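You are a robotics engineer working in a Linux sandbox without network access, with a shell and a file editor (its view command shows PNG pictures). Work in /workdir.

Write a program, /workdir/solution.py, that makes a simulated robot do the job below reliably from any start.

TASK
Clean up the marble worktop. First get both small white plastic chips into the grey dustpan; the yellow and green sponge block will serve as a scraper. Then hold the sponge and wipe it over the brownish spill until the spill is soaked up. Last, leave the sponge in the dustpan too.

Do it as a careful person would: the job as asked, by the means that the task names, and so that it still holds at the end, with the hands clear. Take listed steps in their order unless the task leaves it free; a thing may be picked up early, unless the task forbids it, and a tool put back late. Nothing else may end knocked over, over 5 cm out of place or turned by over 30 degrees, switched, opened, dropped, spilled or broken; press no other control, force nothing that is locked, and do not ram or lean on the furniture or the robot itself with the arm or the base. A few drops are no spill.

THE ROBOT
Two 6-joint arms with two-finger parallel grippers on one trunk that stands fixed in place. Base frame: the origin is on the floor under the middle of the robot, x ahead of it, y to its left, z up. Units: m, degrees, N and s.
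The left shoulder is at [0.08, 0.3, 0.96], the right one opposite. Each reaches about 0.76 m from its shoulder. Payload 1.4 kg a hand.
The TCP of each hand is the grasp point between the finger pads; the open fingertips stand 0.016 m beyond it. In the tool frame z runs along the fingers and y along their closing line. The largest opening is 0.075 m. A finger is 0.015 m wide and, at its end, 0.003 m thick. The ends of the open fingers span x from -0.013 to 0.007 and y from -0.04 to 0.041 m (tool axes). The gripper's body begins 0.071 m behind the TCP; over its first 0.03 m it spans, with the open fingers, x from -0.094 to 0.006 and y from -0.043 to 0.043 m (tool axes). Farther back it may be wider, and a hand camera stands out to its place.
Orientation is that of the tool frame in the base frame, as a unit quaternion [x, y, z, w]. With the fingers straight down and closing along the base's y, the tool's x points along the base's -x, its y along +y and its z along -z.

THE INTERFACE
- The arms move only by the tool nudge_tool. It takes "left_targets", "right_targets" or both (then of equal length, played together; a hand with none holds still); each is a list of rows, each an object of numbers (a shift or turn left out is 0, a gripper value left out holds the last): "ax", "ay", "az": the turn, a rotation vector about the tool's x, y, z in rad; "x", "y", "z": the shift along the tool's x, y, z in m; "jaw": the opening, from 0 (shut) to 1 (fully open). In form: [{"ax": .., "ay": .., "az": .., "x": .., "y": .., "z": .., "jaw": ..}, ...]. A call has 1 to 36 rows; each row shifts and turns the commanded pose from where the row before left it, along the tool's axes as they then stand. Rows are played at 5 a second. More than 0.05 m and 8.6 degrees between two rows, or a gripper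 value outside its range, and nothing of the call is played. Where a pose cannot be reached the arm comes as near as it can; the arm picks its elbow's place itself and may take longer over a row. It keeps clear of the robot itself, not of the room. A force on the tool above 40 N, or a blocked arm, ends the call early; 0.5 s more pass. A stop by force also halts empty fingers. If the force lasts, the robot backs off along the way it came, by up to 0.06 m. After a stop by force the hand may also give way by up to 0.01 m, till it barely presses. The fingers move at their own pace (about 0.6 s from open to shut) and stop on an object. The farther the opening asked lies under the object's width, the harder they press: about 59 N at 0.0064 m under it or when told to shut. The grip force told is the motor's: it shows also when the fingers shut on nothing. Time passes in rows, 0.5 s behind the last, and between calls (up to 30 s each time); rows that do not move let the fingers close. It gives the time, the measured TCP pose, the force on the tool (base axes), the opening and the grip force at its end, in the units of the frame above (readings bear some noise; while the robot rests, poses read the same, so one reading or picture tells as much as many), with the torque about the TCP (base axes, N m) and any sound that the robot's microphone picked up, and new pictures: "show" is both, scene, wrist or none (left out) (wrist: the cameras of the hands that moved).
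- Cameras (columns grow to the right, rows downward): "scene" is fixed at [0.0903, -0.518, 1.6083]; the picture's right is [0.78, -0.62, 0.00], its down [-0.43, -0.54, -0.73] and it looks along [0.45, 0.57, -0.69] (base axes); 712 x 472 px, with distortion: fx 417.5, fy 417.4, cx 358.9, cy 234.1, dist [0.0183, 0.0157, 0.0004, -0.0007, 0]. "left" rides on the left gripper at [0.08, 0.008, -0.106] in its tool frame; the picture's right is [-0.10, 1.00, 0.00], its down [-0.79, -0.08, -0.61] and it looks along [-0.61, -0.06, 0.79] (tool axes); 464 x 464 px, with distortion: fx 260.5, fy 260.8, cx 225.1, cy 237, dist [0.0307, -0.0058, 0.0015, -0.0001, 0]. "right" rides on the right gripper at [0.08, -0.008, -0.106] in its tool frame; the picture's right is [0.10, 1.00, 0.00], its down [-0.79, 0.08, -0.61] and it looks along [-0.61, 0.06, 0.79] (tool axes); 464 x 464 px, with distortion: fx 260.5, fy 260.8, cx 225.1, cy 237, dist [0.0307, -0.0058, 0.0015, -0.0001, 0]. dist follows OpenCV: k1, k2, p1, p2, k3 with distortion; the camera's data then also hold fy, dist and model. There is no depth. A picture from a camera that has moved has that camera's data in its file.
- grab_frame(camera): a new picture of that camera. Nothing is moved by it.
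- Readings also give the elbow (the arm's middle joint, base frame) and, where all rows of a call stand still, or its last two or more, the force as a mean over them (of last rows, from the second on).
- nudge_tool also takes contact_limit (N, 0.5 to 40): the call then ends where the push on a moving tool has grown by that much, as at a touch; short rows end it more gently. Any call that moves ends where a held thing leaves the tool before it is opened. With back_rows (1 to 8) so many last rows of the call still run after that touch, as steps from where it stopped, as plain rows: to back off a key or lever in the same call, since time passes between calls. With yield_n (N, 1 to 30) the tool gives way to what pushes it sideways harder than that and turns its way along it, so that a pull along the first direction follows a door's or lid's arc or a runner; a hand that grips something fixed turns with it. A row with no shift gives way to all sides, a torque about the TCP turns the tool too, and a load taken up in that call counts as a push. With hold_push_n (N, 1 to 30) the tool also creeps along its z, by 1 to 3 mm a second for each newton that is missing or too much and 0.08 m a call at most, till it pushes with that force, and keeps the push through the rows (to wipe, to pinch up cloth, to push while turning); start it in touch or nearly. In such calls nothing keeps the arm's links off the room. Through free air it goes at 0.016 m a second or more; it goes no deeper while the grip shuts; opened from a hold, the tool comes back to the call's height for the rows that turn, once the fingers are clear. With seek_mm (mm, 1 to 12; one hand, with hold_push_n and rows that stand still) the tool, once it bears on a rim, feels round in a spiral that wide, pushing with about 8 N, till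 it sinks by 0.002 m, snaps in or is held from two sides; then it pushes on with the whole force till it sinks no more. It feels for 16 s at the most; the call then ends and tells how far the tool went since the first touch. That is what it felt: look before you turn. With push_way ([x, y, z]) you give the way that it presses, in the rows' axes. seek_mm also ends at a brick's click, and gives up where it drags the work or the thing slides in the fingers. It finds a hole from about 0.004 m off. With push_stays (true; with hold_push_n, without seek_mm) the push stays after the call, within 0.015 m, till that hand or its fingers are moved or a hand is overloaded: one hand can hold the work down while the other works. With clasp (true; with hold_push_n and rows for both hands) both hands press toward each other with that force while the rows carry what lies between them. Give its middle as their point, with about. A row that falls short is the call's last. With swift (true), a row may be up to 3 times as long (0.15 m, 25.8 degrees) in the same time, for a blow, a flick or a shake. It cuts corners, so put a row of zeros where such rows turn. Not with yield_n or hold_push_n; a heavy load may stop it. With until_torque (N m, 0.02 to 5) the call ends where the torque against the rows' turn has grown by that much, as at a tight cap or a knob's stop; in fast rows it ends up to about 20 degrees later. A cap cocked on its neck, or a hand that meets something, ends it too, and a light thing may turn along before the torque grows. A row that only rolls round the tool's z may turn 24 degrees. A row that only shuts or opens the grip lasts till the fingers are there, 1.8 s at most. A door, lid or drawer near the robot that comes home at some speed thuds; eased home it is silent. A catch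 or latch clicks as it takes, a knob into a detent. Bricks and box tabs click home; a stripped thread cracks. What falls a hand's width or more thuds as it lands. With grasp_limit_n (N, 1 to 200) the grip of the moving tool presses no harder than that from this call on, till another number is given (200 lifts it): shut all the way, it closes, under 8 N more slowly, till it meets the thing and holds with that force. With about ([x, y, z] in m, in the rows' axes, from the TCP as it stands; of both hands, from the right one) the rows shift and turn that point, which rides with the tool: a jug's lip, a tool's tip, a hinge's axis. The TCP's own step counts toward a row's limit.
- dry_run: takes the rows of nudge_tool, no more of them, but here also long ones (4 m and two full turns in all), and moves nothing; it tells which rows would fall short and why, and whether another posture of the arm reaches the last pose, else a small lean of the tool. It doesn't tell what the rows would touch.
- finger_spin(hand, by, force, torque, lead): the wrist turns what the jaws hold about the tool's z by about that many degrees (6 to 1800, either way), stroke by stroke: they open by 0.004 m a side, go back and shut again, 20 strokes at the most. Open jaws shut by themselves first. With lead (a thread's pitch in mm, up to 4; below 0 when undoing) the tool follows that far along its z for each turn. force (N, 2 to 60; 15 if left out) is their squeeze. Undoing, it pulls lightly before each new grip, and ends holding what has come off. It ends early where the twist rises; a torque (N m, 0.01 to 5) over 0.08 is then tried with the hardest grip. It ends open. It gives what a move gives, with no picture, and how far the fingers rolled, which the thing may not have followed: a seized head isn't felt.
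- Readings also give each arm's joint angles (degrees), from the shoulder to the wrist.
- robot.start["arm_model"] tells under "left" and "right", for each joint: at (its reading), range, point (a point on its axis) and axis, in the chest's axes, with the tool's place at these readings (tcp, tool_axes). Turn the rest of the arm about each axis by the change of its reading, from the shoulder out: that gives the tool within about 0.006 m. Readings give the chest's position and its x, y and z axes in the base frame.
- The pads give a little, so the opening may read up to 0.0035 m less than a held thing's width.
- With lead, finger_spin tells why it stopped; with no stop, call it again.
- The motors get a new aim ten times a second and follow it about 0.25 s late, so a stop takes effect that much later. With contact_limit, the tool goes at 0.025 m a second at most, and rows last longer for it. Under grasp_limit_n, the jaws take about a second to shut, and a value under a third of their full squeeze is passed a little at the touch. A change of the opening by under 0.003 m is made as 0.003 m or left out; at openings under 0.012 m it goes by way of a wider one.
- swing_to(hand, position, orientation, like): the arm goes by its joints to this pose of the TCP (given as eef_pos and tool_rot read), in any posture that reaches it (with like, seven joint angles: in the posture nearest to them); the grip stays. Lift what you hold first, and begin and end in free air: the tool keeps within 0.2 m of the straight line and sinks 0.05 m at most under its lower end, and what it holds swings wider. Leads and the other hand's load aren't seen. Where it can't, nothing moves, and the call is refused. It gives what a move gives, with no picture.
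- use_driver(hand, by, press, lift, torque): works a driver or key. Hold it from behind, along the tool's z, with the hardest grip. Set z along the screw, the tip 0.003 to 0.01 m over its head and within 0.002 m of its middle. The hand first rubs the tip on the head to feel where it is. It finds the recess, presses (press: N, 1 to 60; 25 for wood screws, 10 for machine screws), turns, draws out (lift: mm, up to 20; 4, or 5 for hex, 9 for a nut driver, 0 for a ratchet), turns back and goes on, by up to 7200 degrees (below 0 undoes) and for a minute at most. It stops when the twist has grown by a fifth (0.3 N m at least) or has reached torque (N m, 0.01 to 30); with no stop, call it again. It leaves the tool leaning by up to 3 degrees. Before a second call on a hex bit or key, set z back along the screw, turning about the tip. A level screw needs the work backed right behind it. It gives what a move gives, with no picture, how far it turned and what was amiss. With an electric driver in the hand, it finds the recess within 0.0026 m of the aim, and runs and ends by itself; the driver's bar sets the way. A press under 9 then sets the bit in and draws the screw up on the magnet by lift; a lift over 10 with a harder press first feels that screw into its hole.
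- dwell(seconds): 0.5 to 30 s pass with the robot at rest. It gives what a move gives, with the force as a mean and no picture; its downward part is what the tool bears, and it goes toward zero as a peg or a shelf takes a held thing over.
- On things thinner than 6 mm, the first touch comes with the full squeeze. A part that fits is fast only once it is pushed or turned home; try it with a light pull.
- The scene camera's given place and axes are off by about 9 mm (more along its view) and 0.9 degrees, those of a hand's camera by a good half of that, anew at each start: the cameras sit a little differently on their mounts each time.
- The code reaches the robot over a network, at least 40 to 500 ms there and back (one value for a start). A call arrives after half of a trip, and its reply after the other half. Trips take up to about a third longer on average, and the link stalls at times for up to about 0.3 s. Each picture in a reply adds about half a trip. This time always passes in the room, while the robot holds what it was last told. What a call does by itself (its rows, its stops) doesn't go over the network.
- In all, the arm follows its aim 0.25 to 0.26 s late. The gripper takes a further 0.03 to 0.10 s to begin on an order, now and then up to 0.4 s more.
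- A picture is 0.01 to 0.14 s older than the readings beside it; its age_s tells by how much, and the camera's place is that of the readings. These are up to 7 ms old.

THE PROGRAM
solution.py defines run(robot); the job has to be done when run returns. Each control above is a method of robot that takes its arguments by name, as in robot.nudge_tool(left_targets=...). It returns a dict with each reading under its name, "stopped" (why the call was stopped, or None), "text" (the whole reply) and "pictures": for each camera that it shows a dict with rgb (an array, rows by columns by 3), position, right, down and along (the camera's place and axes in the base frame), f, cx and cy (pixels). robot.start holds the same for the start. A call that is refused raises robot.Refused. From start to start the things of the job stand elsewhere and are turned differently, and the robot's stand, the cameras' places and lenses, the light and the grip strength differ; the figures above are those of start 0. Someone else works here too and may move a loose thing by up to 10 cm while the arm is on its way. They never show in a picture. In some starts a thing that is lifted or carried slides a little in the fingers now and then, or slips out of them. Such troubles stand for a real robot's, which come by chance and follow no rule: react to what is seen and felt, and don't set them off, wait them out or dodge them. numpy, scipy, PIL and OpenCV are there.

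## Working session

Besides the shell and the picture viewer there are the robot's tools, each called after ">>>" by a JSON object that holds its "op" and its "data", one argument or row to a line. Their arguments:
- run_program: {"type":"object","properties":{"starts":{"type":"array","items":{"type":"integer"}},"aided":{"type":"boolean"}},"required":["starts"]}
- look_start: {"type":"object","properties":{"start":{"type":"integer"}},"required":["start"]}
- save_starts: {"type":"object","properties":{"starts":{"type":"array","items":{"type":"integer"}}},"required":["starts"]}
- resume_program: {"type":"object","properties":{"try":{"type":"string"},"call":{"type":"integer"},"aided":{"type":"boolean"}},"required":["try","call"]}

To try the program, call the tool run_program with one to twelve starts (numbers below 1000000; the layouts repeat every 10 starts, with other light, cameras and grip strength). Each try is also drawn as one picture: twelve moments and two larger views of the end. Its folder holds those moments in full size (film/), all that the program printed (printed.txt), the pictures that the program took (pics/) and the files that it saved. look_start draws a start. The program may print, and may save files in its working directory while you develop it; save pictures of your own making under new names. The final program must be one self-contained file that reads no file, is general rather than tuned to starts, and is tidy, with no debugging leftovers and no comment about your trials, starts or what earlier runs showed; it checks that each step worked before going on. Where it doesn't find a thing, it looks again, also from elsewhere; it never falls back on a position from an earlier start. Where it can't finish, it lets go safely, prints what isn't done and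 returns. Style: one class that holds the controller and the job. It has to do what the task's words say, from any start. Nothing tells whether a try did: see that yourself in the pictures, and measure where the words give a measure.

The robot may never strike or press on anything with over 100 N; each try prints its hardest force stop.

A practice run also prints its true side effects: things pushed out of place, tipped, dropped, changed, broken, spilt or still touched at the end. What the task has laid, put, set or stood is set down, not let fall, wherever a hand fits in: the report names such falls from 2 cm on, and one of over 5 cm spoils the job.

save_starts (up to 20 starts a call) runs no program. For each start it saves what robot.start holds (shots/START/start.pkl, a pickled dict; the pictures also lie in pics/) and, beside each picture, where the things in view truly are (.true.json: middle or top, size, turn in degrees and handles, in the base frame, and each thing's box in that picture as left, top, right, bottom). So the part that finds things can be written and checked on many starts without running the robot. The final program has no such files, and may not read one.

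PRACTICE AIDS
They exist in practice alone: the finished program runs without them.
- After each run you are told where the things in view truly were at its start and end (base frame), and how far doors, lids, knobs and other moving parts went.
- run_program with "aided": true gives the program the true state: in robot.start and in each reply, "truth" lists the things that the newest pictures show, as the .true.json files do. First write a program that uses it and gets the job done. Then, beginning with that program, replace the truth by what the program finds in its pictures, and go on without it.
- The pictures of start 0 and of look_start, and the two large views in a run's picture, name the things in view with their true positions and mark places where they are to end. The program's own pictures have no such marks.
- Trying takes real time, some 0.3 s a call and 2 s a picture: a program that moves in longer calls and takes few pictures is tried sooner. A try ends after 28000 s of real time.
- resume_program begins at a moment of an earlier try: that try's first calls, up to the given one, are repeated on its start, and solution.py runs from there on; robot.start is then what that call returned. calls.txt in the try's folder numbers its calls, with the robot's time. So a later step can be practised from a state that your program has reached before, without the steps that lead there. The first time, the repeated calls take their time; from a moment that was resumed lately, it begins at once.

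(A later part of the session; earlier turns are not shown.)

```bash
cd /workdir/dev && cat p_job.py
```

```text
    # ------------------------------------------------------------------ looking for things

    def picture(self, name):
        """A new picture, with the camera's place put right as far as that is known."""
        cam = self.robot.grab_frame(camera=name)["pictures"][name]
        if name == "scene":
            return moved_camera(cam, self.scene_error[:3], self.scene_error[3:], cam["position"])
        position, rotation = self.pose(name)
        sunk = self.sinks[name] * UP
        return moved_camera(cam, rotation @ self.mounts[name] - sunk, rotation @ self.leans[name], position + sunk)

    def views(self, hand, ys):
        """The scene camera's view and then, as long as more are asked for, a hand's from above these y."""
        yield self.picture("scene")
        for y in ys:
            spot = np.array([(self.edge or MAP_X[0] + 0.1) - 0.01, y, CLEAR + 0.06])
            azimuth = bearing(spot - SHOULDERS[hand]) / 2
            pose = self.first_in_reach(hand, [(spot, attitude(azimuth, tilt)) for tilt in (25, 35, 45)])
            if self.go(hand, pose, spot[2]):
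                yield self.picture(hand)

    def lookout(self, hand, places):
        """Take the held sponge to where the arm hides the least of these places."""
        cam, side = self.robot.start["pictures"]["scene"], HANDS[hand]
        options = []
        for i, (y, height) in enumerate(((0.45, 0.06), (0.53, 0.06), (0.61, 0.06), (0.05, 0.1))):
            pose = holding(self.edge + 0.07, side * y, side * (y - 0.3) * 100, self.grip["hold"], height)
            joints = self.solve(hand, pose)
            if joints is not None:
                options.append((self.hidden(cam, places, {hand: joints}).mean() + 0.01 * i, pose))
        return self.carry(hand, min(options, key=lambda option: option[0])[1])

    def locate_edge(self):
        for cam in self.views("left", (0.3, 0.1)):
            line = self.find_edge(cam)
            if line is not None:
                self.edge = float(np.polyval(line, 0.05))
                return
        raise RuntimeError("the worktop's edge can't be found")

    def locate_pan(self):
        for hand in HANDS:
            self.rest(hand)
        searches = [(np.array([self.edge + 0.13, 0, yaw]), (0.12, 0.3)) for yaw in (0, 70)]
        searches = searches if self.pan is None else [(self.pan, 0.13), *searches]
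        for cam in self.views("left", (0.2, 0.05)):
            for search in searches:
                pan = self.find_pan(cam, *search)
                if pan is not None:
                    self.pan = pan
                    return
        raise RuntimeError("the dustpan can't be found")

    def sponge_in(self, cam):
        return self.find_sponge(cam, np.array([self.edge + 0.12, 0.0, TOP]), (0.16, 0.7))

    def locate_sponge(self, hand):
        self.rest(hand)
        for cam in self.views(hand, HANDS[hand] * np.array([0.4, 0.2, 0.0, 0.55])):
            self.sponge = self.sponge_in(cam)
            if self.sponge:
                return
        raise RuntimeError("the sponge can't be found")

    def sight_sponge(self, hand, known_yaw=None):
        """Measure the sponge with a hand's camera. From high enough, that also tells how the hand sinks and leans."""
        position, rotation = self.pose(hand)
        high = position[2] > TOP + 0.058
        self.sponge = self.find_sponge(self.picture(hand), position, 0.2, pivot=position,
                                       play=0.02 if high else 0.003, known_yaw=known_yaw)
        if high and self.sponge and self.sponge["whole"] and self.sponge["misfit"] < 0.005:
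            self.leans[hand] += rotation.T @ [*self.sponge["lean"], 0]
            on_pan = self.pan is not None and gaps(self.sponge["at"], *self.pan, PAN)[0] < 0.02
            sink = np.clip(self.sinks[hand] + self.sponge["at"][2] - TOP - on_pan * PAN_FLOOR, -0.008, 0.02)
            self.sponge["at"][2] -= sink - self.sinks[hand]
            self.sinks[hand] = sink
        return self.sponge

    def in_pan(self, places, depth=0.0):
        """Whether places lie in the dustpan, by at least this depth from its lip."""
        ahead, left = relative(places, *self.pan)
        return (depth - PAN_HALF_DEPTH < ahead) & (ahead < PAN_HALF_DEPTH) & (np.abs(left) < PAN_HALF_WIDTH)

    def pan_walls(self):
        """Points along the top of the dustpan's walls and handle."""
        points = self.pan_edges()[0]
        handle = np.linspace((PAN_HALF_DEPTH, 0, PAN_WALL), (PAN_HANDLE, 0, PAN_WALL + 0.015), 16)
        return placed(np.vstack([points[32:], handle]), *self.pan)

    def chips_in(self, cam, known=(), before=None):
        """The two likeliest chips in a picture. Known ones are kept if they are hidden or no others show.

        With an earlier picture and the chips that it showed, marks in the marble are ruled out,
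        and whatever else is new on the worktop counts too: a chip may have been set on its end.
        """
        rims = project(cam, self.pan_walls())
        sponge = next((np.argwhere(whole)[::7, ::-1] for _, whole in self.sponge_masks(cam)), rims)
        spots = self.chip_spots(cam, (self.edge - 0.04, -0.55), (self.edge + 0.27, self.pan[1] + 0.09))
        if before:
            marks = self.new_marks(cam, before["rgb"])
            likely = np.reshape([*marks, *(cast(cam, pixel, TOP)[0] for pixel in before["chips"])], (-1, 3))
            spots = [(score, spot) for score, spot in spots
                     if gaps(spot, *self.pan, PAN) < 0.02 or norm(likely - spot, axis=1).min(initial=1) < 0.025]
            spots += [(0.23, mark) for mark in marks if 0.02 < mark[0] - self.edge < 0.25 and mark[1] > -0.45
                      and (np.ravel(relative(mark, *self.pan)) < -PAN / 2 - [0.012, 0.04]).any()
                      and not self.hidden(cam, mark, radius=1.6 * ARM_RADIUS)]

        def plausible(score, spot):
            gap, ahead = gaps(spot, *self.pan, PAN), relative(spot, *self.pan)[0]
            near_pan, comb = gap < 0.02, gap < 0.035 and ahead > 0.09
            possible = self.in_pan(spot) or (spot[0] > self.edge + 0.008 and spot[1] < self.pan[1])
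            pixel, width = project(cam, spot + CHIP[2] * UP), cam["f"] * CHIP[1] / norm(spot - cam["position"])
            crowded = min(norm(rims - pixel, axis=1).min() / 0.6, norm(sponge - pixel, axis=1).min() / 1.8) < width
            crowded = crowded or (near_pan and ahead > 0.065)
            # The strip of marble between the dark lip and the worktop's edge looks much like a chip.
            strip = abs(self.pan[2]) < 30 and spot[0] < self.edge + 0.045 and not self.in_pan(spot, 0.014)
            least = 0.4 if crowded else 0.13 if not near_pan else 0.33 if strip else 0.225
            return score > least and possible and not comb and not self.hidden(cam, spot)

        chips = [chip for chip in known if self.hidden(cam, chip)]
        for score, spot in [spot for spot in spots if plausible(*spot)] + [(0.1, chip) for chip in known]:
            if all(norm(spot - chip) > (0.013 if score > 0.27 else 0.035) for chip in chips):
                chips.append(spot)
        return chips[:2]

    def locate_chips(self):
        """Look until two chips are seen, if need be with the right hand's camera too."""
        self.rest("right")
        self.chips = []
        for i, cam in enumerate(self.views("right", (-0.05, -0.22, -0.4))):
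            seen = self.chips_in(cam, before=None if i else self.before.get("turned"))
            self.chips = (self.chips + [new for new in seen if all(norm(new - chip) > 0.05 for chip in self.chips)])[:2]
            if len(self.chips) == 2:
                break
        self.rest("right")

    def spill_in(self, cam, before=None):
        """The places on the open worktop that are stained brown; an earlier picture lets pale ones show too."""
        tint, grid = self.brownness(cam)
        stain = morph((tint > 0.15) & (tint < 0.45), cv2.MORPH_OPEN, 3)
        if before is not None:
            marble = self.brownness({**cam, "rgb": before["rgb"]})[0]
            marble[around((marble > 0.12) & (marble < 0.45), 5, 7)] = 0
            stain = (cv2.medianBlur((tint - marble).astype(np.float32), 5) > 0.06) & (tint < 0.45)
            stain &= norm(grid - self.spill.mean(0), axis=2) < 0.13
        stain &= (np.abs(grid[..., 0] - self.edge - 0.12) < 0.11) & ~self.in_pan(grid, -0.005)
        stain[stain] = ~self.hidden(cam, grid[stain])
        patches = blobs(stain, 20)
        return grid[np.any(patches[:1] if before is None else patches, 0)] if patches else np.empty((0, 3))

    def remember(self, name):
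        """Keep the scene's picture, and the pixels of the chips in it, for telling later what has changed."""
        cam = self.picture("scene")
        self.before[name] = {"rgb": cam["rgb"], "chips": [project(cam, chip) for chip in self.chips]}

    def locate_spill(self):
        for cam in self.views("left", (0.25, 0.1)):
            self.spill = self.spill_in(cam)
            if len(self.spill) > 100:
                return
        raise RuntimeError("the spill can't be found")

    # ------------------------------------------------------------------ camera corrections

    def align_hand_camera(self, hand):
        """Correct a hand camera's place by where it shows the fingertips."""
        for y in (0.3, 0.2, 0.4):
            if not self.go(hand, (np.array([self.edge - 0.02, y * HANDS[hand], CLEAR]), attitude(0, 16))):
                continue
            self.jaws(hand, 0.2)
            narrow = self.picture(hand)
            self.jaws(hand, 1.0)
            shift = self.fingertip_shift(self.picture(hand), narrow, self.pose(hand))
            if shift is not None:
                self.mounts[hand] += shift
                return

    def align_scene_camera(self, hand):
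        """Correct the scene camera by where a hand measures the sponge, if it lies still meanwhile."""
        for _ in range(3):
            before = self.sponge_in(self.picture("scene"))
            self.sponge = before or self.sponge
            measured = self.hover(hand, HOLDS)
            self.rest(hand)
            cam = self.picture("scene")
            after = self.sponge_in(cam)
            if not (measured and after):
                return
            if before and norm(before["at"] - after["at"]) < 0.005:
                break
        places = [np.r_[sponge["at"][:2], TOP + SPONGE[2]] for sponge in (after, self.sponge)]
        self.sightings.append((project(cam, places[0]), places[1]))
        pixels, places = map(np.array, zip(*self.sightings))
        given = self.robot.start["pictures"]["scene"]

        def misses(error):
            view = moved_camera(given, error[:3], error[3:], given["position"])
            return np.r_[(project(view, places) - pixels).ravel() / 1.5, error / np.repeat([0.012, 0.016], 3)]

        self.scene_error = least_squares(misses, np.zeros(6), x_scale=0.01).x
        self.locate_edge()

    # ------------------------------------------------------------------ the sponge

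    def choose_hold(self, hand, holds):
        """The azimuth and the hold with which a hand reaches the sponge, and its pose above; or None."""
        x, y, _ = self.sponge["at"]
        if self.sponge["standing"]:
            return None
        height = 0.052 + self.in_reach_of_pan(x, y) * 0.02
        nearer = nearest_turn(self.sponge["yaw"], bearing(self.sponge["at"] - SHOULDERS[hand]))
        for hold, azimuth in product(holds + FAR_HOLDS, (nearer, nearer - np.copysign(180, nearer))):
            low, high = (holding(x, y, azimuth, hold, h) for h in (GRIP_HEIGHT, height))
            if self.reaches(hand, [low, high]):
                return azimuth, hold, self.above(hand, high, TOP + height + 0.023)
        return None

    def hover(self, hand, holds):
        """Bring the open hand over the sponge, wherever that has got to; gives the azimuth and the hold.

        Gives None if this hand has no hold on it and it lies on the other hand's side.
        """
        for _ in range(8):
            if not self.sponge:
                self.locate_sponge(hand)
            aim, planned = self.sponge["at"], self.choose_hold(hand, holds)
            if not planned and aim[1] * HANDS[hand] < 0:
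                return None
            if not planned:
                self.nudge_sponge(hand)
                continue
            over = planned[2]
            if self.go(hand, (over[0] + 0.005 * UP, over[1])):
                self.settle(hand, over, 0.006, tries=1)
            if self.sight_sponge(hand) and norm((self.sponge["at"] - aim)[:2]) < 0.02:
                choice = self.choose_hold(hand, holds)
                if choice and abs(choice[0] - planned[0]) < 15:
                    return choice[:2]
        raise RuntimeError("the hand can't get over the sponge")

    def nudge_sponge(self, hand):
        """Look closely at a sponge that offers no hold; if that is so, topple it or turn it with the fingertips."""
        way = bearing(self.sponge["at"] - SHOULDERS[hand])
        back, height = (0.05, 0.115) if self.sponge["standing"] else (0.025, 0.08)
        views = [holding(*self.sponge["at"][:2], way, (tilt, back), height) for tilt in (30, 38, 45)]
        self.go(hand, self.first_in_reach(hand, views))
        if not self.sight_sponge(hand) or self.choose_hold(hand, FAR_HOLDS):
            return
        track = self.toppling_track() if self.sponge["standing"] else self.turning_track(way)
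        choices = [[(place, attitude(way, tilt)) for place in track] for tilt in (30, 38, 45)]
        poses = next((poses for poses in choices if self.reaches(hand, poses)), None)
        if poses is None:
            raise RuntimeError("the sponge is out of reach")
        self.jaws(hand, 0.1)
        if self.go(hand, (track[0] + 0.03 * UP, poses[0][1])) and self.settle(hand, poses[0], 0.004):
            self.follow(hand, poses[1:], 0.008)
        self.rise(hand, CLEAR)
        self.jaws(hand, 1.0)
        self.sponge = None

    def turning_track(self, way):
        """A push that swings the sponge toward a direction: at its near end, or close to the edge at its far end."""
        middle, yaw = self.sponge["at"], nearest_turn(self.sponge["yaw"], way)
        sense, end = np.sign(yaw - way), 1 if middle[0] < self.edge + 0.1 else -1
        pivot = middle - 0.04 * end * heading(yaw)
        return placed([(0.062 * end, 0.056 * end * sense, 0.027)], *pivot[:2], yaw - sense * np.arange(0, 56, 11))[:, 0]

    def toppling_track(self):
        """A push at the top of a standing sponge that lays it green face up."""
        track = placed([(0, 0.04, 0.06), (0, -0.025, 0.06), (0, -0.05, 0)], *self.sponge["at"][:2], self.sponge["yaw"])
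        if track[-1, 0] < self.edge + 0.015:
            raise RuntimeError("the sponge stands on its side, too near the edge to be toppled")
        return track[:2]

    def in_reach_of_pan(self, x, y):
        return self.pan is not None and bool(norm(self.pan_walls()[:, :2] - [x, y], axis=1).min() < 0.06)
< truncated lines 277-500 >
...f.state[f"{hand}_width"] > 0.001:
                self.follow(hand, [(np.r_[position[:2], self.pan_grip(self.pan, *grip)[0][2]], rotation)], 0.008)
        self.jaws(hand, 1.0)
        position, rotation = self.pose(hand)
        self.settle(hand, (np.r_[position[:2] - 0.03 * rotation[:2, 2], TOP + 0.075], rotation), 0.012, tries=2)

    # ------------------------------------------------------------------ scraping

    def loose_chips(self, depth=0.05):
        return [chip for chip in self.chips if not self.in_pan(chip, depth)]

    def stroke(self, chip, way_out, way_in, slant, side, offset, depth):
        """A chip's track into the pan, and the x, y and azimuth of the sponge that pushes it.

        The track leaves in one direction and curves into another, at a distance to the left of the
        lip's middle. It then crosses the lip at a slant to the sponge's face: that turns a chip
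        broadside, where it would jam end-on. A chip that lies at the lip already has no room to
        turn, and is pushed across obliquely. The chip rides offset from the middle of the face.
        """
        def inside(place):
            return relative(place, *self.pan)[0][0] + PAN_HALF_DEPTH

        def onward(start, way, goal):
            length = max(goal - inside(start), 0.01) / np.cos(np.radians(way))
            return np.linspace(start, start + length * heading(self.pan[2] + way), LAST_STEPS + 1)[1:]

        if inside(chip) < -0.055:
            entry = placed([(-0.04 - PAN_HALF_DEPTH, side, 0)], *self.pan)[0]
            first, last, span = heading(way_out), heading(self.pan[2] + way_in), norm(entry - chip) / 3
            t = np.linspace(0, 1, 16)[:, None]
            track = np.vstack([chip - 0.028 * first, (1 - t) ** 3 * chip + 3 * t * (1 - t) ** 2 * (chip + span * first)
                               + 3 * t ** 2 * (1 - t) * (entry - span * last) + t ** 3 * entry])
            ways, across = bearing(np.gradient(track, axis=0)), way_in + slant
        else:
            across = OBLIQUE[slant > 0]
            track = np.array([chip - 0.035 * heading(self.pan[2] + across), chip])
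            ways = self.pan[2] + np.r_[np.full(2 + LAST_STEPS, across), (across + way_in) / 2]
        track = np.vstack([track, onward(track[-1], across, 0.02)])
        track = np.vstack([track, onward(track[-1], way_in, depth)])
        ways = np.r_[ways, np.full(len(track) - len(ways), self.pan[2] + way_in)]
        middles = track - (SPONGE[1] / 2 + 0.011) * heading(ways) - offset * heading(ways - 90)
        return track, np.c_[middles[:, :2], ways - 90]

    def stroke_cost(self, track, poses, other, walls):
        """How much a stroke bends, and what it risks with the edge, the other chip, the walls and clutter."""
        inland = track[1:, 0] - self.edge
        cost = 0.012 * np.abs(np.diff(poses[:, 2])).sum() + 100 * max(0, min(inland[0], 0.07) - inland.min())
        cost += 150 * max(0, 0.06 - inland[0]) * max(0, 0.5 + np.sin(np.radians(poses[0, 2])))
        cost += 40 * max(0, self.edge - poses[0, 0])
        cost += 400 * max(0, 0.012 - gaps(walls, *poses.T).min())
        cost += 200 * max(0, np.abs(relative(track[-2 * LAST_STEPS:], *self.pan)[1]).max() + 0.04 - PAN_HALF_WIDTH)
        clutter = gaps(self.clutter, *poses.T).min(0, initial=1)
        cost += 100 * max(0, 0.015 - clutter.min(initial=1)) + 0.1 * (clutter == 0).sum()
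        if other is not None and self.in_pan(other, 0.04):
            cost += 15 * max(0, 0.045 - norm(track[-1] - other))
        elif other is not None:
            room = gaps(other, *poses.T)[:, 0] - CHIP[0] / 2
            ahead, left = relative(other, *poses[np.argmax(room < 0.004)])
            cost += 600 * max(0, 0.012 - room[0])
            if room.min() < 0.004 and abs(ahead) < 0.03 and left > 0:
                cost += 1.5
            else:
                cost += 250 * max(0, 0.012 - room.min()) * (2 if other[0] - self.edge < 0.07 else 1)
        return cost

    def plan_stroke(self, hold):
        """A chip and the sponge's poses for the safest stroke within the right arm's reach, or None."""
        walls, options, reached = self.pan_walls()[::2], [], {}
        for chip in self.loose_chips():
            other = next((each for each in self.chips if each is not chip), None)
            tries = sum(norm(chip - place) < 0.015 for place in self.tried)
            for shape in STROKE_SHAPES if tries < 3 else ():
                track, poses = self.stroke(chip, *shape, STROKE_DEPTHS[0])
                cost = self.stroke_cost(track, poses, other, walls) + 2 * abs(chip[1] - self.pan[1]) + 3 * tries
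                cost += 12 * abs(relative(track[-1], *self.pan)[1][0] + 0.04)
                cost += 0.5 * (shape[2] > 0) + 40 * abs(shape[4] - 0.006)
                options += [(cost - 25 * depth, chip, (*shape, depth)) for depth in STROKE_DEPTHS]
        for _, chip, shape in sorted(options, key=lambda option: option[0])[:2500]:
            poses = self.stroke(chip, *shape)[1]
            for pose, height in [(poses[-1], 0.05), (poses[0], 0.055), *product(poses[::5], [GRIP_HEIGHT + DROOP])]:
                key = (*np.round(pose, 3), height)
                if key not in reached:
                    reached[key] = self.reaches("right", [holding(*pose, hold, height)])
                if not reached[key]:
                    break
            else:
                return chip, poses
        return None

    def update_chips(self, known, before):
        """See where the dustpan and the chips are now."""
        cam = self.picture("scene")
        if self.hidden(cam, self.pan_walls()).mean() < 0.2:
            pan = self.find_pan(cam, self.pan, 0.13)
            self.pan = self.pan if pan is None else pan
        self.chips = self.chips_in(cam, known, before)

    def survey(self, known):
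        """Clear the scene camera's view of the chips and their way to the dustpan, and look."""
        if self.grip:
            self.lookout("right", np.vstack([np.linspace(chip, np.r_[self.pan[:2], TOP], 6) for chip in self.chips]))
        if not self.grip:
            self.rest("right")
        self.update_chips(known, self.before["turned"])

    def hold_pan(self):
        """Press on the back of the dustpan's floor with the left fingertips, or the chips would shove it."""
        poses = [(spot, attitude(-20, 32)) for spot in
                 placed([(0.07, left, PAN_FLOOR + 0.024) for left in (0.01, 0.025, 0.04, 0.055)], *self.pan)]
        self.jaws("left", 0.1)
        if self.go("left", self.first_in_reach("left", poses)):
            self.press("left", HOLD_FORCE)

    def push_along(self, poses):
        """Push a chip along a stroke, in short legs. The sponge is pressed down, or it would roll over the chip."""
        curve, (crossing, run_in) = poses[2:-2 * LAST_STEPS], np.split(poses[-2 * LAST_STEPS:], 2)
        count = int(norm(np.diff(curve[:, :2], axis=0), axis=1).sum() / 0.06) + 1
        self.settle("right", self.held(*poses[0], 0.005), 0.004, 0.01, 3)
        while len(curve) > count and self.pose("right")[0][0] < self.edge - 0.006:
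            self.follow("right", [self.held(*curve[0], 0.001)], 0.01)
            curve = curve[1:]
        self.press("right", SCRAPE_FORCE)
        for leg in filter(len, [*np.array_split(curve, count), crossing, run_in]):
            self.slide("right", [self.held(*pose, 0) for pose in leg[::-2][::-1]], SCRAPE_FORCE, 0.012)
            if self.state["stopped"] or norm(self.pose("right")[0][:2] - self.held(*leg[-1], 0)[0][:2]) > 0.035:
                break
        position, rotation = self.pose("right")
        self.follow("right", [(position - 0.02 * rotation[:, 1] + 0.035 * UP, rotation)], 0.015)
        self.rise("right", TOP + self.grip["height"] + 0.04)

    def scrape_once(self, chip, poses):
        self.hold_pan()
        if self.carry("right", self.held(*poses[0], 0.03)):
            self.tried.append(chip)
            self.push_along(poses)
            self.still_holds("right")
        self.rest("left")
        self.jaws("left", 1.0)
        self.survey([each for each in self.chips if gaps(each, *poses.T).min() > CHIP[0]])

    def scrape_chips(self):
        """Scrape until no chip is left outside, and lay the sponge down for the left hand; True if all are in."""
        for _ in range(14):
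            if len(self.chips) < 2 and not self.loose_chips():
                if self.grip:
                    self.pass_sponge("right")
                self.locate_chips()
            if not self.loose_chips():
                break
            if not self.grip:
                self.take_sponge("right", FAR_HOLDS)
                self.survey(self.chips)
                continue
            stroke = self.plan_stroke(self.grip["hold"])
            if not stroke:
                break
            self.scrape_once(*stroke)
        if self.grip:
            self.pass_sponge("right")
        self.rest("right")
        return not self.loose_chips()

    # ------------------------------------------------------------------ wiping

    def wipe_spill(self):
        """Wipe at least twice, and until no stain shows; True if it is gone."""
        stain = left_over = np.vstack([self.spill, self.spill_in(self.picture("scene"), self.before["home"])])
        wipes = 0
        for _ in range(8):
            if not self.grip:
                self.take_sponge("left", self.holds_for("left", *self.spot_in_pan()))
            if self.wipe(stain) and self.lookout("left", self.spill):
                wipes += 1
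                left_over = self.spill_in(self.picture("scene"), self.before["home"])
                if wipes > 1 and not len(left_over):
                    break
                stain = left_over if len(left_over) else self.spill
        return len(left_over) < len(self.spill) / 10

    def wipe(self, stain):
        """Rub the sponge to and fro over a stain, in lanes side by side."""
        low, high = stain.min(0), stain.max(0)
        ys = np.linspace(low[1] + 0.008, high[1] - 0.008, int((high[1] - low[1]) / 0.03) + 2)
        ys = np.maximum(ys, self.pan_walls()[:, 1].max() + SPONGE[1] / 2 + 0.014)
        xs = np.clip(np.linspace(low[0] - 0.005, high[0] + 0.005, 12), self.edge + 0.03, self.edge + 0.17)
        xs = [xs[0]] + [x for x in xs if self.reaches("left", [self.held(x, ys[0], 0, 0)])]
        if not self.carry("left", self.held(xs[0], ys[0], 0, 0.025)):
            return False
        self.settle("left", self.held(xs[0], ys[0], 0, 0.008), 0.004, 0.01, 3)
        self.press("left", WIPE_FORCE)
        for y in ys:
            self.slide("left", [self.held(x, y, 0, 0) for x in (xs[0], xs[-1], xs[0])], WIPE_FORCE, 0.012)
        self.rise("left", TOP + self.grip["height"] + 0.035)
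        return self.still_holds("left")

    # ------------------------------------------------------------------ the job

    def spot_in_pan(self):
        """The place on the dustpan's floor that has the most room for the sponge."""
        offsets = np.array(list(product(np.arange(-0.03, 0.041, 0.01), np.arange(-0.06, 0.061, 0.01), (0, -15, -30))))
        spots = np.c_[placed(offsets * [1, 1, 0], *self.pan)[:, :2], offsets[:, 2] + self.pan[2]]
        room = np.minimum(gaps(self.chips, *spots.T).min(1, initial=1) - CHIP[0] / 2,
                          gaps(self.pan_walls(), *spots.T).min(1) - 0.012)
        costs = -np.minimum(room, 0.012) * 10 + norm(offsets[:, :2], axis=1) - 0.0003 * offsets[:, 2]
        costs += 2 * np.maximum(norm(spots[:, :2] - SHOULDERS["left"][:2], axis=1) - 0.585, 0)
        hold = self.grip["hold"] if self.grip else HOLDS[-1]
        for spot in spots[np.argsort(costs)]:
            if self.reaches("left", [holding(*spot, hold, height) for height in (0.06, GRIP_HEIGHT)]):
                return spot
        raise RuntimeError("the dustpan is out of reach")

    def get_ready(self):
        """Clear the view, put the cameras right and find the things."""
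        for hand in HANDS:
            self.follow(hand, [(np.r_[self.pose(hand)[0][:2], TOP + 0.08], attitude(0, 16))], 0.045)
            self.rest(hand)
        self.locate_edge()
        for hand in HANDS:
            self.align_hand_camera(hand)
            self.rest(hand)
        self.align_scene_camera("left")
        self.locate_pan()
        self.chips = self.chips_in(self.picture("scene"))
        self.remember("home")
        self.locate_spill()
        self.park_sponge()

    def turn_pan(self):
        """Turn the dustpan to face the chips, and lay the sponge before it for the right hand."""
        self.move_pan(self.scraping_station)
        self.locate_chips()
        if "turned" not in self.before:
            self.remember("turned")
        self.pass_sponge("left")
        laid = self.sponge["at"]
        self.align_scene_camera("right")
        if norm((self.sponge["at"] - laid)[:2]) < 0.035:
            self.disparity = (self.sponge["at"] - laid) * [1, 1, 0]
        self.locate_pan()
        self.clutter = self.find_clutter(self.picture("scene"), self.edge)

    def gather_chips(self):
        """Scrape the chips into the dustpan and put it back; True if they are in it then."""
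        for _ in range(3):
            self.turn_pan()
            scraped = self.scrape_chips()
            self.park_sponge()
            self.move_pan(lambda: self.pan_home - [0.008, 0.005, 0])
            self.chips = self.chips_in(self.picture("scene"), before=self.before["home"])
            if not (scraped and self.loose_chips(0.025)):
                break
        return bool(self.chips) and not self.loose_chips(0.025)

    def stow_sponge(self):
        """Lay the sponge in the dustpan; True if it shows there once the hand is away."""
        for _ in range(5):
            self.update_chips(self.chips, self.before["home"])
            self.lay_sponge("left", *self.spot_in_pan(), floor=0.003)
            self.locate_sponge("left")
            self.locate_pan()
            if self.in_pan(self.sponge["at"], 0.05):
                return True
        return False

    def work(self):
        self.get_ready()
        if self.gather_chips():
            del self.undone["chips"]
        if self.wipe_spill():
            del self.undone["spill"]
        if self.stow_sponge():
            del self.undone["sponge"]

    def clear_hand(self, hand):
        """Set down what a hand still holds, and take it aside."""
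        if self.state[f"{hand}_width"] < 0.07:
            self.put_down(hand)
        self.rest(hand)

    def run(self):
        for step, *arguments in [(self.work,), (self.clear_hand, "left"), (self.clear_hand, "right")]:
            try:
                step(*arguments)
            except (RuntimeError, ValueError, self.robot.Refused) as trouble:
                print(f"Stopped: {trouble}.")
        if self.undone:
            print(f"Not done: {'; '.join(self.undone.values())}.")


def run(robot):
    WorktopCleaner(robot).run()
```

```bash
cd /workdir/dev && sed -n 272,505p p_job.py
```

```text
            raise RuntimeError("the sponge stands on its side, too near the edge to be toppled")
        return track[:2]

    def in_reach_of_pan(self, x, y):
        return self.pan is not None and bool(norm(self.pan_walls()[:, :2] - [x, y], axis=1).min() < 0.06)

    def take_sponge(self, hand, holds):
        """Pick the sponge up. If it lies too far on the other side, the other hand brings it nearer."""
        for _ in range(6):
            choice = self.hover(hand, holds)
            if not choice:
                self.rest(hand)
                self.pass_sponge("left" if hand == "right" else "right")
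            elif self.grip_sponge(hand, *choice):
                return
            else:
                self.put_down(hand)
        raise RuntimeError("the sponge can't be gripped")

    def squared(self, hand, x, y, azimuth, hold, height):
        """A pose for gripping the sponge, rolled against the hand's lean as far as the reach allows."""
        position, rotation = holding(x, y, azimuth, hold, height)
        roll = (rotation @ self.leans[hand] @ heading(azimuth)) * heading(azimuth)
        poses = [(position, cv2.Rodrigues(-share * roll)[0] @ rotation) for share in (1, 0.5, 0)]
        return self.first_in_reach(hand, poses)

    def grip_sponge(self, hand, azimuth, hold):
        """Grip the sponge across its width and lift it. The fingers clear it by little, so the camera guides them."""
        for _ in range(4):
            (x, y, foot), azimuth = self.sponge["at"], nearest_turn(self.sponge["yaw"], azimuth)
            foot = np.clip(foot - TOP, -0.003, 0.008)
            over = self.squared(hand, x, y, azimuth, hold, foot + SPONGE[2] + 0.02)
            self.settle(hand, over, 0.003)
            if not self.sight_sponge(hand, azimuth) or self.sponge["standing"]:
                return False
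            (x, y, _), (position, rotation) = self.sponge["at"], self.pose(hand)
            ahead, left = relative(position, x, y, azimuth)
            skew = nearest_turn(self.sponge["yaw"] - bearing(rotation[:, 1]) - 90, 0)
            if abs(skew) > 20 or abs(left) > 0.025:
                return False
            if abs(left) < 0.002 and abs(ahead + hold[1]) < 0.008 and abs(skew) < 4:
                self.settle(hand, (holding(x, y, azimuth, hold, foot + GRIP_HEIGHT)[0], over[1]), 0.003, 0.008, 5)
                self.jaws(hand, SPONGE_OPENING, SPONGE_SQUEEZE)
                position, rotation = self.pose(hand)
                self.grip = {"hand": hand, "hold": hold, "height": position[2] - TOP - foot + DROOP}
                self.follow(hand, [(position + 0.035 * UP, rotation)], 0.012)
                return self.holds_sponge(hand)
        return False

    def holds_sponge(self, hand):
        """Whether the sponge sits between the fingers as it was gripped, with its green face up."""
        if self.grip is None or not self.squeezes_sponge(hand):
            return False
        for pad, outline in self.sponge_masks(self.picture(hand)):
            first = self.grip.setdefault("outline", outline)
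            lower, aside = np.argwhere(pad).mean(0) - np.argwhere(outline).mean(0)
            return (outline.sum() > 4000 and abs(aside) < 0.7 * lower
                    and (outline & first).sum() > 0.7 * (outline | first).sum())
        return False

    def let_go(self, hand):
        """Open the hand and lift it off."""
        self.jaws(hand, 1.0)
        self.grip = None
        self.rise(hand, TOP + 0.075)

    def put_down(self, hand):
        """Set the sponge down right under the hand, if it is still in it, and let go."""
        position, rotation = self.pose(hand)
        if self.grip and self.grip["hand"] == hand and self.squeezes_sponge(hand):
            low = np.r_[position[:2], TOP + self.grip["height"] - 0.003]
            self.follow(hand, [(low, rotation)], 0.01)
        self.let_go(hand)

    def held(self, x, y, azimuth, lift):
        """The tool pose that has the held sponge at x, y with its foot this far over the worktop."""
        return holding(x, y, azimuth, self.grip["hold"], self.grip["height"] + lift)

    def carry(self, hand, pose):
        """Carry the sponge to a pose, low unless the dustpan is in the way. False if it slipped."""
        way = np.linspace(self.pose(hand)[0], pose[0], 12)
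        passes_pan = self.pan is not None and any(self.in_reach_of_pan(x, y) for x, y, _ in way)
        self.go(hand, pose, TOP + self.grip["height"] + (0.074 if passes_pan else 0.032))
        return self.still_holds(hand)

    def still_holds(self, hand):
        """Check the grip. A sponge that has slid is set down for a new grip, a lost one is looked for."""
        if self.holds_sponge(hand):
            return True
        self.put_down(hand)
        self.sight_sponge(hand)
        return False

    def holds_for(self, hand, x, y, azimuth):
        """The holds with which a hand can bring the sponge to a spot, or else the one that reaches the farthest."""
        return [hold for hold in HOLDS if self.reaches(
            hand, [holding(x, y, azimuth, hold, height) for height in (GRIP_HEIGHT, 0.06)])] or FAR_HOLDS[-1:]

    def lay_sponge(self, hand, x, y, azimuth, floor=0.0):
        """Make one attempt at bringing the sponge to a spot; True if it then lies there."""
        if not self.grip:
            self.take_sponge(hand, self.holds_for(hand, x, y, azimuth))
        if not self.carry(hand, self.held(x, y, azimuth, 0.025)):
            return False
        self.settle(hand, self.held(x, y, azimuth, floor + 0.008), 0.004)
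        self.follow(hand, [self.held(x, y, azimuth, floor - 0.005)], 0.006)
        self.let_go(hand)
        sponge = self.sight_sponge(hand)
        return bool(sponge) and not sponge["standing"] and norm(sponge["at"][:2] - [x, y]) < 0.025

    def place_sponge(self, hand, x, y, azimuth):
        if not any(self.lay_sponge(hand, x, y, azimuth) for _ in range(5)):
            raise RuntimeError("the sponge can't be set down where it belongs")

    def park_sponge(self):
        """Lay the sponge on the left, clear of the turning dustpan."""
        self.place_sponge("left", self.edge + 0.07, 0.45, 10)

    def pass_sponge(self, hand):
        """Lay the sponge down for the other hand."""
        self.place_sponge(hand, *self.handover_spot(self.pan))
        self.rest(hand)

    def handover_spot(self, pan):
        """A free spot before the dustpan's mouth that both hands reach. It may overlap the lip if it has to."""
        xs, ys = self.edge + np.arange(0.03, 0.14, 0.01), np.arange(-0.17, 0.05, 0.005)
        spots = np.array(list(product(xs, ys, (-30, -15, 0))))
        inside = relative(spots, *pan)[0] + PAN_HALF_DEPTH
        room = gaps(self.chips, *spots.T).min(1, initial=1) - CHIP[0] / 2
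        costs = 30 * np.maximum(0.02 - room, 0) + 3 * np.maximum(inside + 0.05, 0) + 20 * np.maximum(inside + 0.01, 0)
        costs += 2 * np.abs(spots[:, 0] - self.edge - 0.05) - spots[:, 1] + 0.001 * np.abs(spots[:, 2] + 15)
        costs += 10 * np.maximum(norm(spots[:, :2] - SHOULDERS["left"][:2], axis=1) - 0.595, 0)
        for spot in spots[np.argsort(costs)]:
            needs = [("left", spot - self.disparity, HOLDS[-1]), ("left", spot, HOLDS[-1]),
                     ("right", spot, FAR_HOLDS[0])]
            if all(self.reaches(hand, [holding(*place, hold, height) for height in (0.06, GRIP_HEIGHT)])
                   for hand, place, hold in needs):
                return spot
        raise RuntimeError("there is no room to pass the sponge from hand to hand")

    # ------------------------------------------------------------------ the dustpan

    def station(self, yaw):
        """The dustpan's place at a yaw: off the chips and off the spill, which it would smear, and else far left."""
        x = self.edge + PAN_ROOM - np.abs(heading(yaw)[:2]) @ PAN / 2
        ys = self.pan_home[1] + np.arange(-0.02, 0.12, 0.002)
        costs = (gaps(self.spill, x, ys, yaw, PAN) < 0.012).mean(1) - 0.1 * ys
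        costs += 20 * np.maximum(0.035 - gaps(self.loose_chips(), x, ys, yaw, PAN).min(1, initial=1), 0)
        return np.array([x, ys[np.argmin(costs)], yaw])

    def scraping_station(self):
        """The dustpan's pose that faces the chips; it turns less if the sponge needs the room before its mouth."""
        for yaw in (88, 82, 76):
            pan = self.station(yaw)
            if gaps(self.handover_spot(pan), *pan, PAN) > 0.012:
                break
        return pan

    @staticmethod
    def pan_grip(pan, depth, tilt, lift=0.0):
        """The tool pose that pinches the dustpan's left wall, which rises with the depth from the lip."""
        on_wall = depth - PAN_HALF_DEPTH, PAN_HALF_WIDTH, 0.01 + 0.12 * depth + lift
        return placed([on_wall], *pan)[0], attitude(pan[2], tilt)

    def over_pan(self, hand, pan, grip):
        """A pose from which the open hand comes down over the wall, or None if there is none in reach."""
        for back, lift in ((0.045, 0.055), (0.02, 0.055), (0, 0.05), (0.045, 0.042)):
            position, rotation = self.pan_grip(pan, *grip, lift)
            pose = position - back * heading(pan[2]), rotation
            if self.reaches(hand, [pose]):
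                return pose
        return None

    def plan_pan_leg(self, way, grips):
        """A hand and its grip for the dustpan's way, or for a first part of it, and that part; or None."""
        choices = [(hand, grip) for grip in grips for hand in HANDS]
        reached = np.array([[self.reaches(hand, [self.pan_grip(pan, *grip, lift) for lift in (PAN_LIFT, 0.0)])
                             and self.over_pan(hand, pan, grip) is not None for pan in way] for hand, grip in choices])
        from_start, to_end = reached.cumprod(1).sum(1), reached[:, ::-1].cumprod(1).sum(1)
        count = from_start.max()
        if count < 2:
            return None
        if count < len(way) or abs(way[-1][2] - way[0][2]) > 65:
            count = np.clip(len(way) // 2 + 1, min(len(way) - to_end.max() + 2, count), count)
        return *choices[np.argmax(from_start >= count)], way[:count]

    def move_pan(self, goal):
        """Lift the dustpan to a goal. A long turn takes more than one grip."""
        doubted = False
        for slack in [1] * 5 + [2] * 5:
            self.locate_pan()
            if self.pan_untouched:
                self.pan_home = self.pan
            end = goal()
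            if norm((self.pan - end)[:2]) < 0.02 * slack and abs((self.pan - end)[2]) < 8 * slack:
                return
            yaws = np.linspace(self.pan[2], end[2], int(abs(end[2] - self.pan[2]) / 10) + 2)[1:-1]
            way = [self.pan, *map(self.station, yaws), end]
            leg = (self.plan_pan_leg(way, PAN_GRIPS)
                   or self.plan_pan_leg(np.linspace(*way[:2], 5), PAN_GRIPS + SPARE_PAN_GRIPS))
            if not leg and norm((self.pan - end)[:2]) < 0.045 and abs((self.pan - end)[2]) < 20:
                return
            if not leg:
                raise RuntimeError("the dustpan is out of reach")
            hand, grip, way = leg
            if not self.go(hand, self.over_pan(hand, self.pan, grip), TOP + 0.09):
                continue
            seen = self.find_pan(self.picture("scene"), self.pan, 0.13)
            doubted = not doubted and seen is not None and norm((seen - self.pan)[:2]) > 0.015
            if not doubted:
                self.lift_pan_along(hand, grip, way)
        raise RuntimeError("the dustpan can't be brought to its place")

    def lift_pan_along(self, hand, grip, way):
        self.settle(hand, self.pan_grip(way[0], *grip, 0.008), 0.005, 0.015, 2)
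        self.follow(hand, [self.pan_grip(way[0], *grip)], 0.008)
        if 0.001 < self.jaws(hand, 0.0) < 0.01:
            self.pan_untouched = False
            self.settle(hand, self.pan_grip(way[0], *grip, PAN_LIFT), 0.006, 0.008, 2)
            for leg in np.array_split(way[1:], (len(way) + 1) // 3):
                if self.state[f"{hand}_width"] < 0.001:
                    break
                self.pan = leg[-1]
                if not self.follow(hand, [self.pan_grip(pan, *grip, PAN_LIFT) for pan in leg], 0.016):
                    break
            else:
                self.follow(hand, [self.pan_grip(way[-1], *grip, PAN_LIFT / 2)], 0.008)
            position, rotation = self.pose(hand)
            if self.state[f"{hand}_width"] > 0.001:
                self.follow(hand, [(np.r_[position[:2], self.pan_grip(self.pan, *grip)[0][2]], rotation)], 0.008)
        self.jaws(hand, 1.0)
        position, rotation = self.pose(hand)
        self.settle(hand, (np.r_[position[:2] - 0.03 * rotation[:2, 2], TOP + 0.075], rotation), 0.012, tries=2)
```

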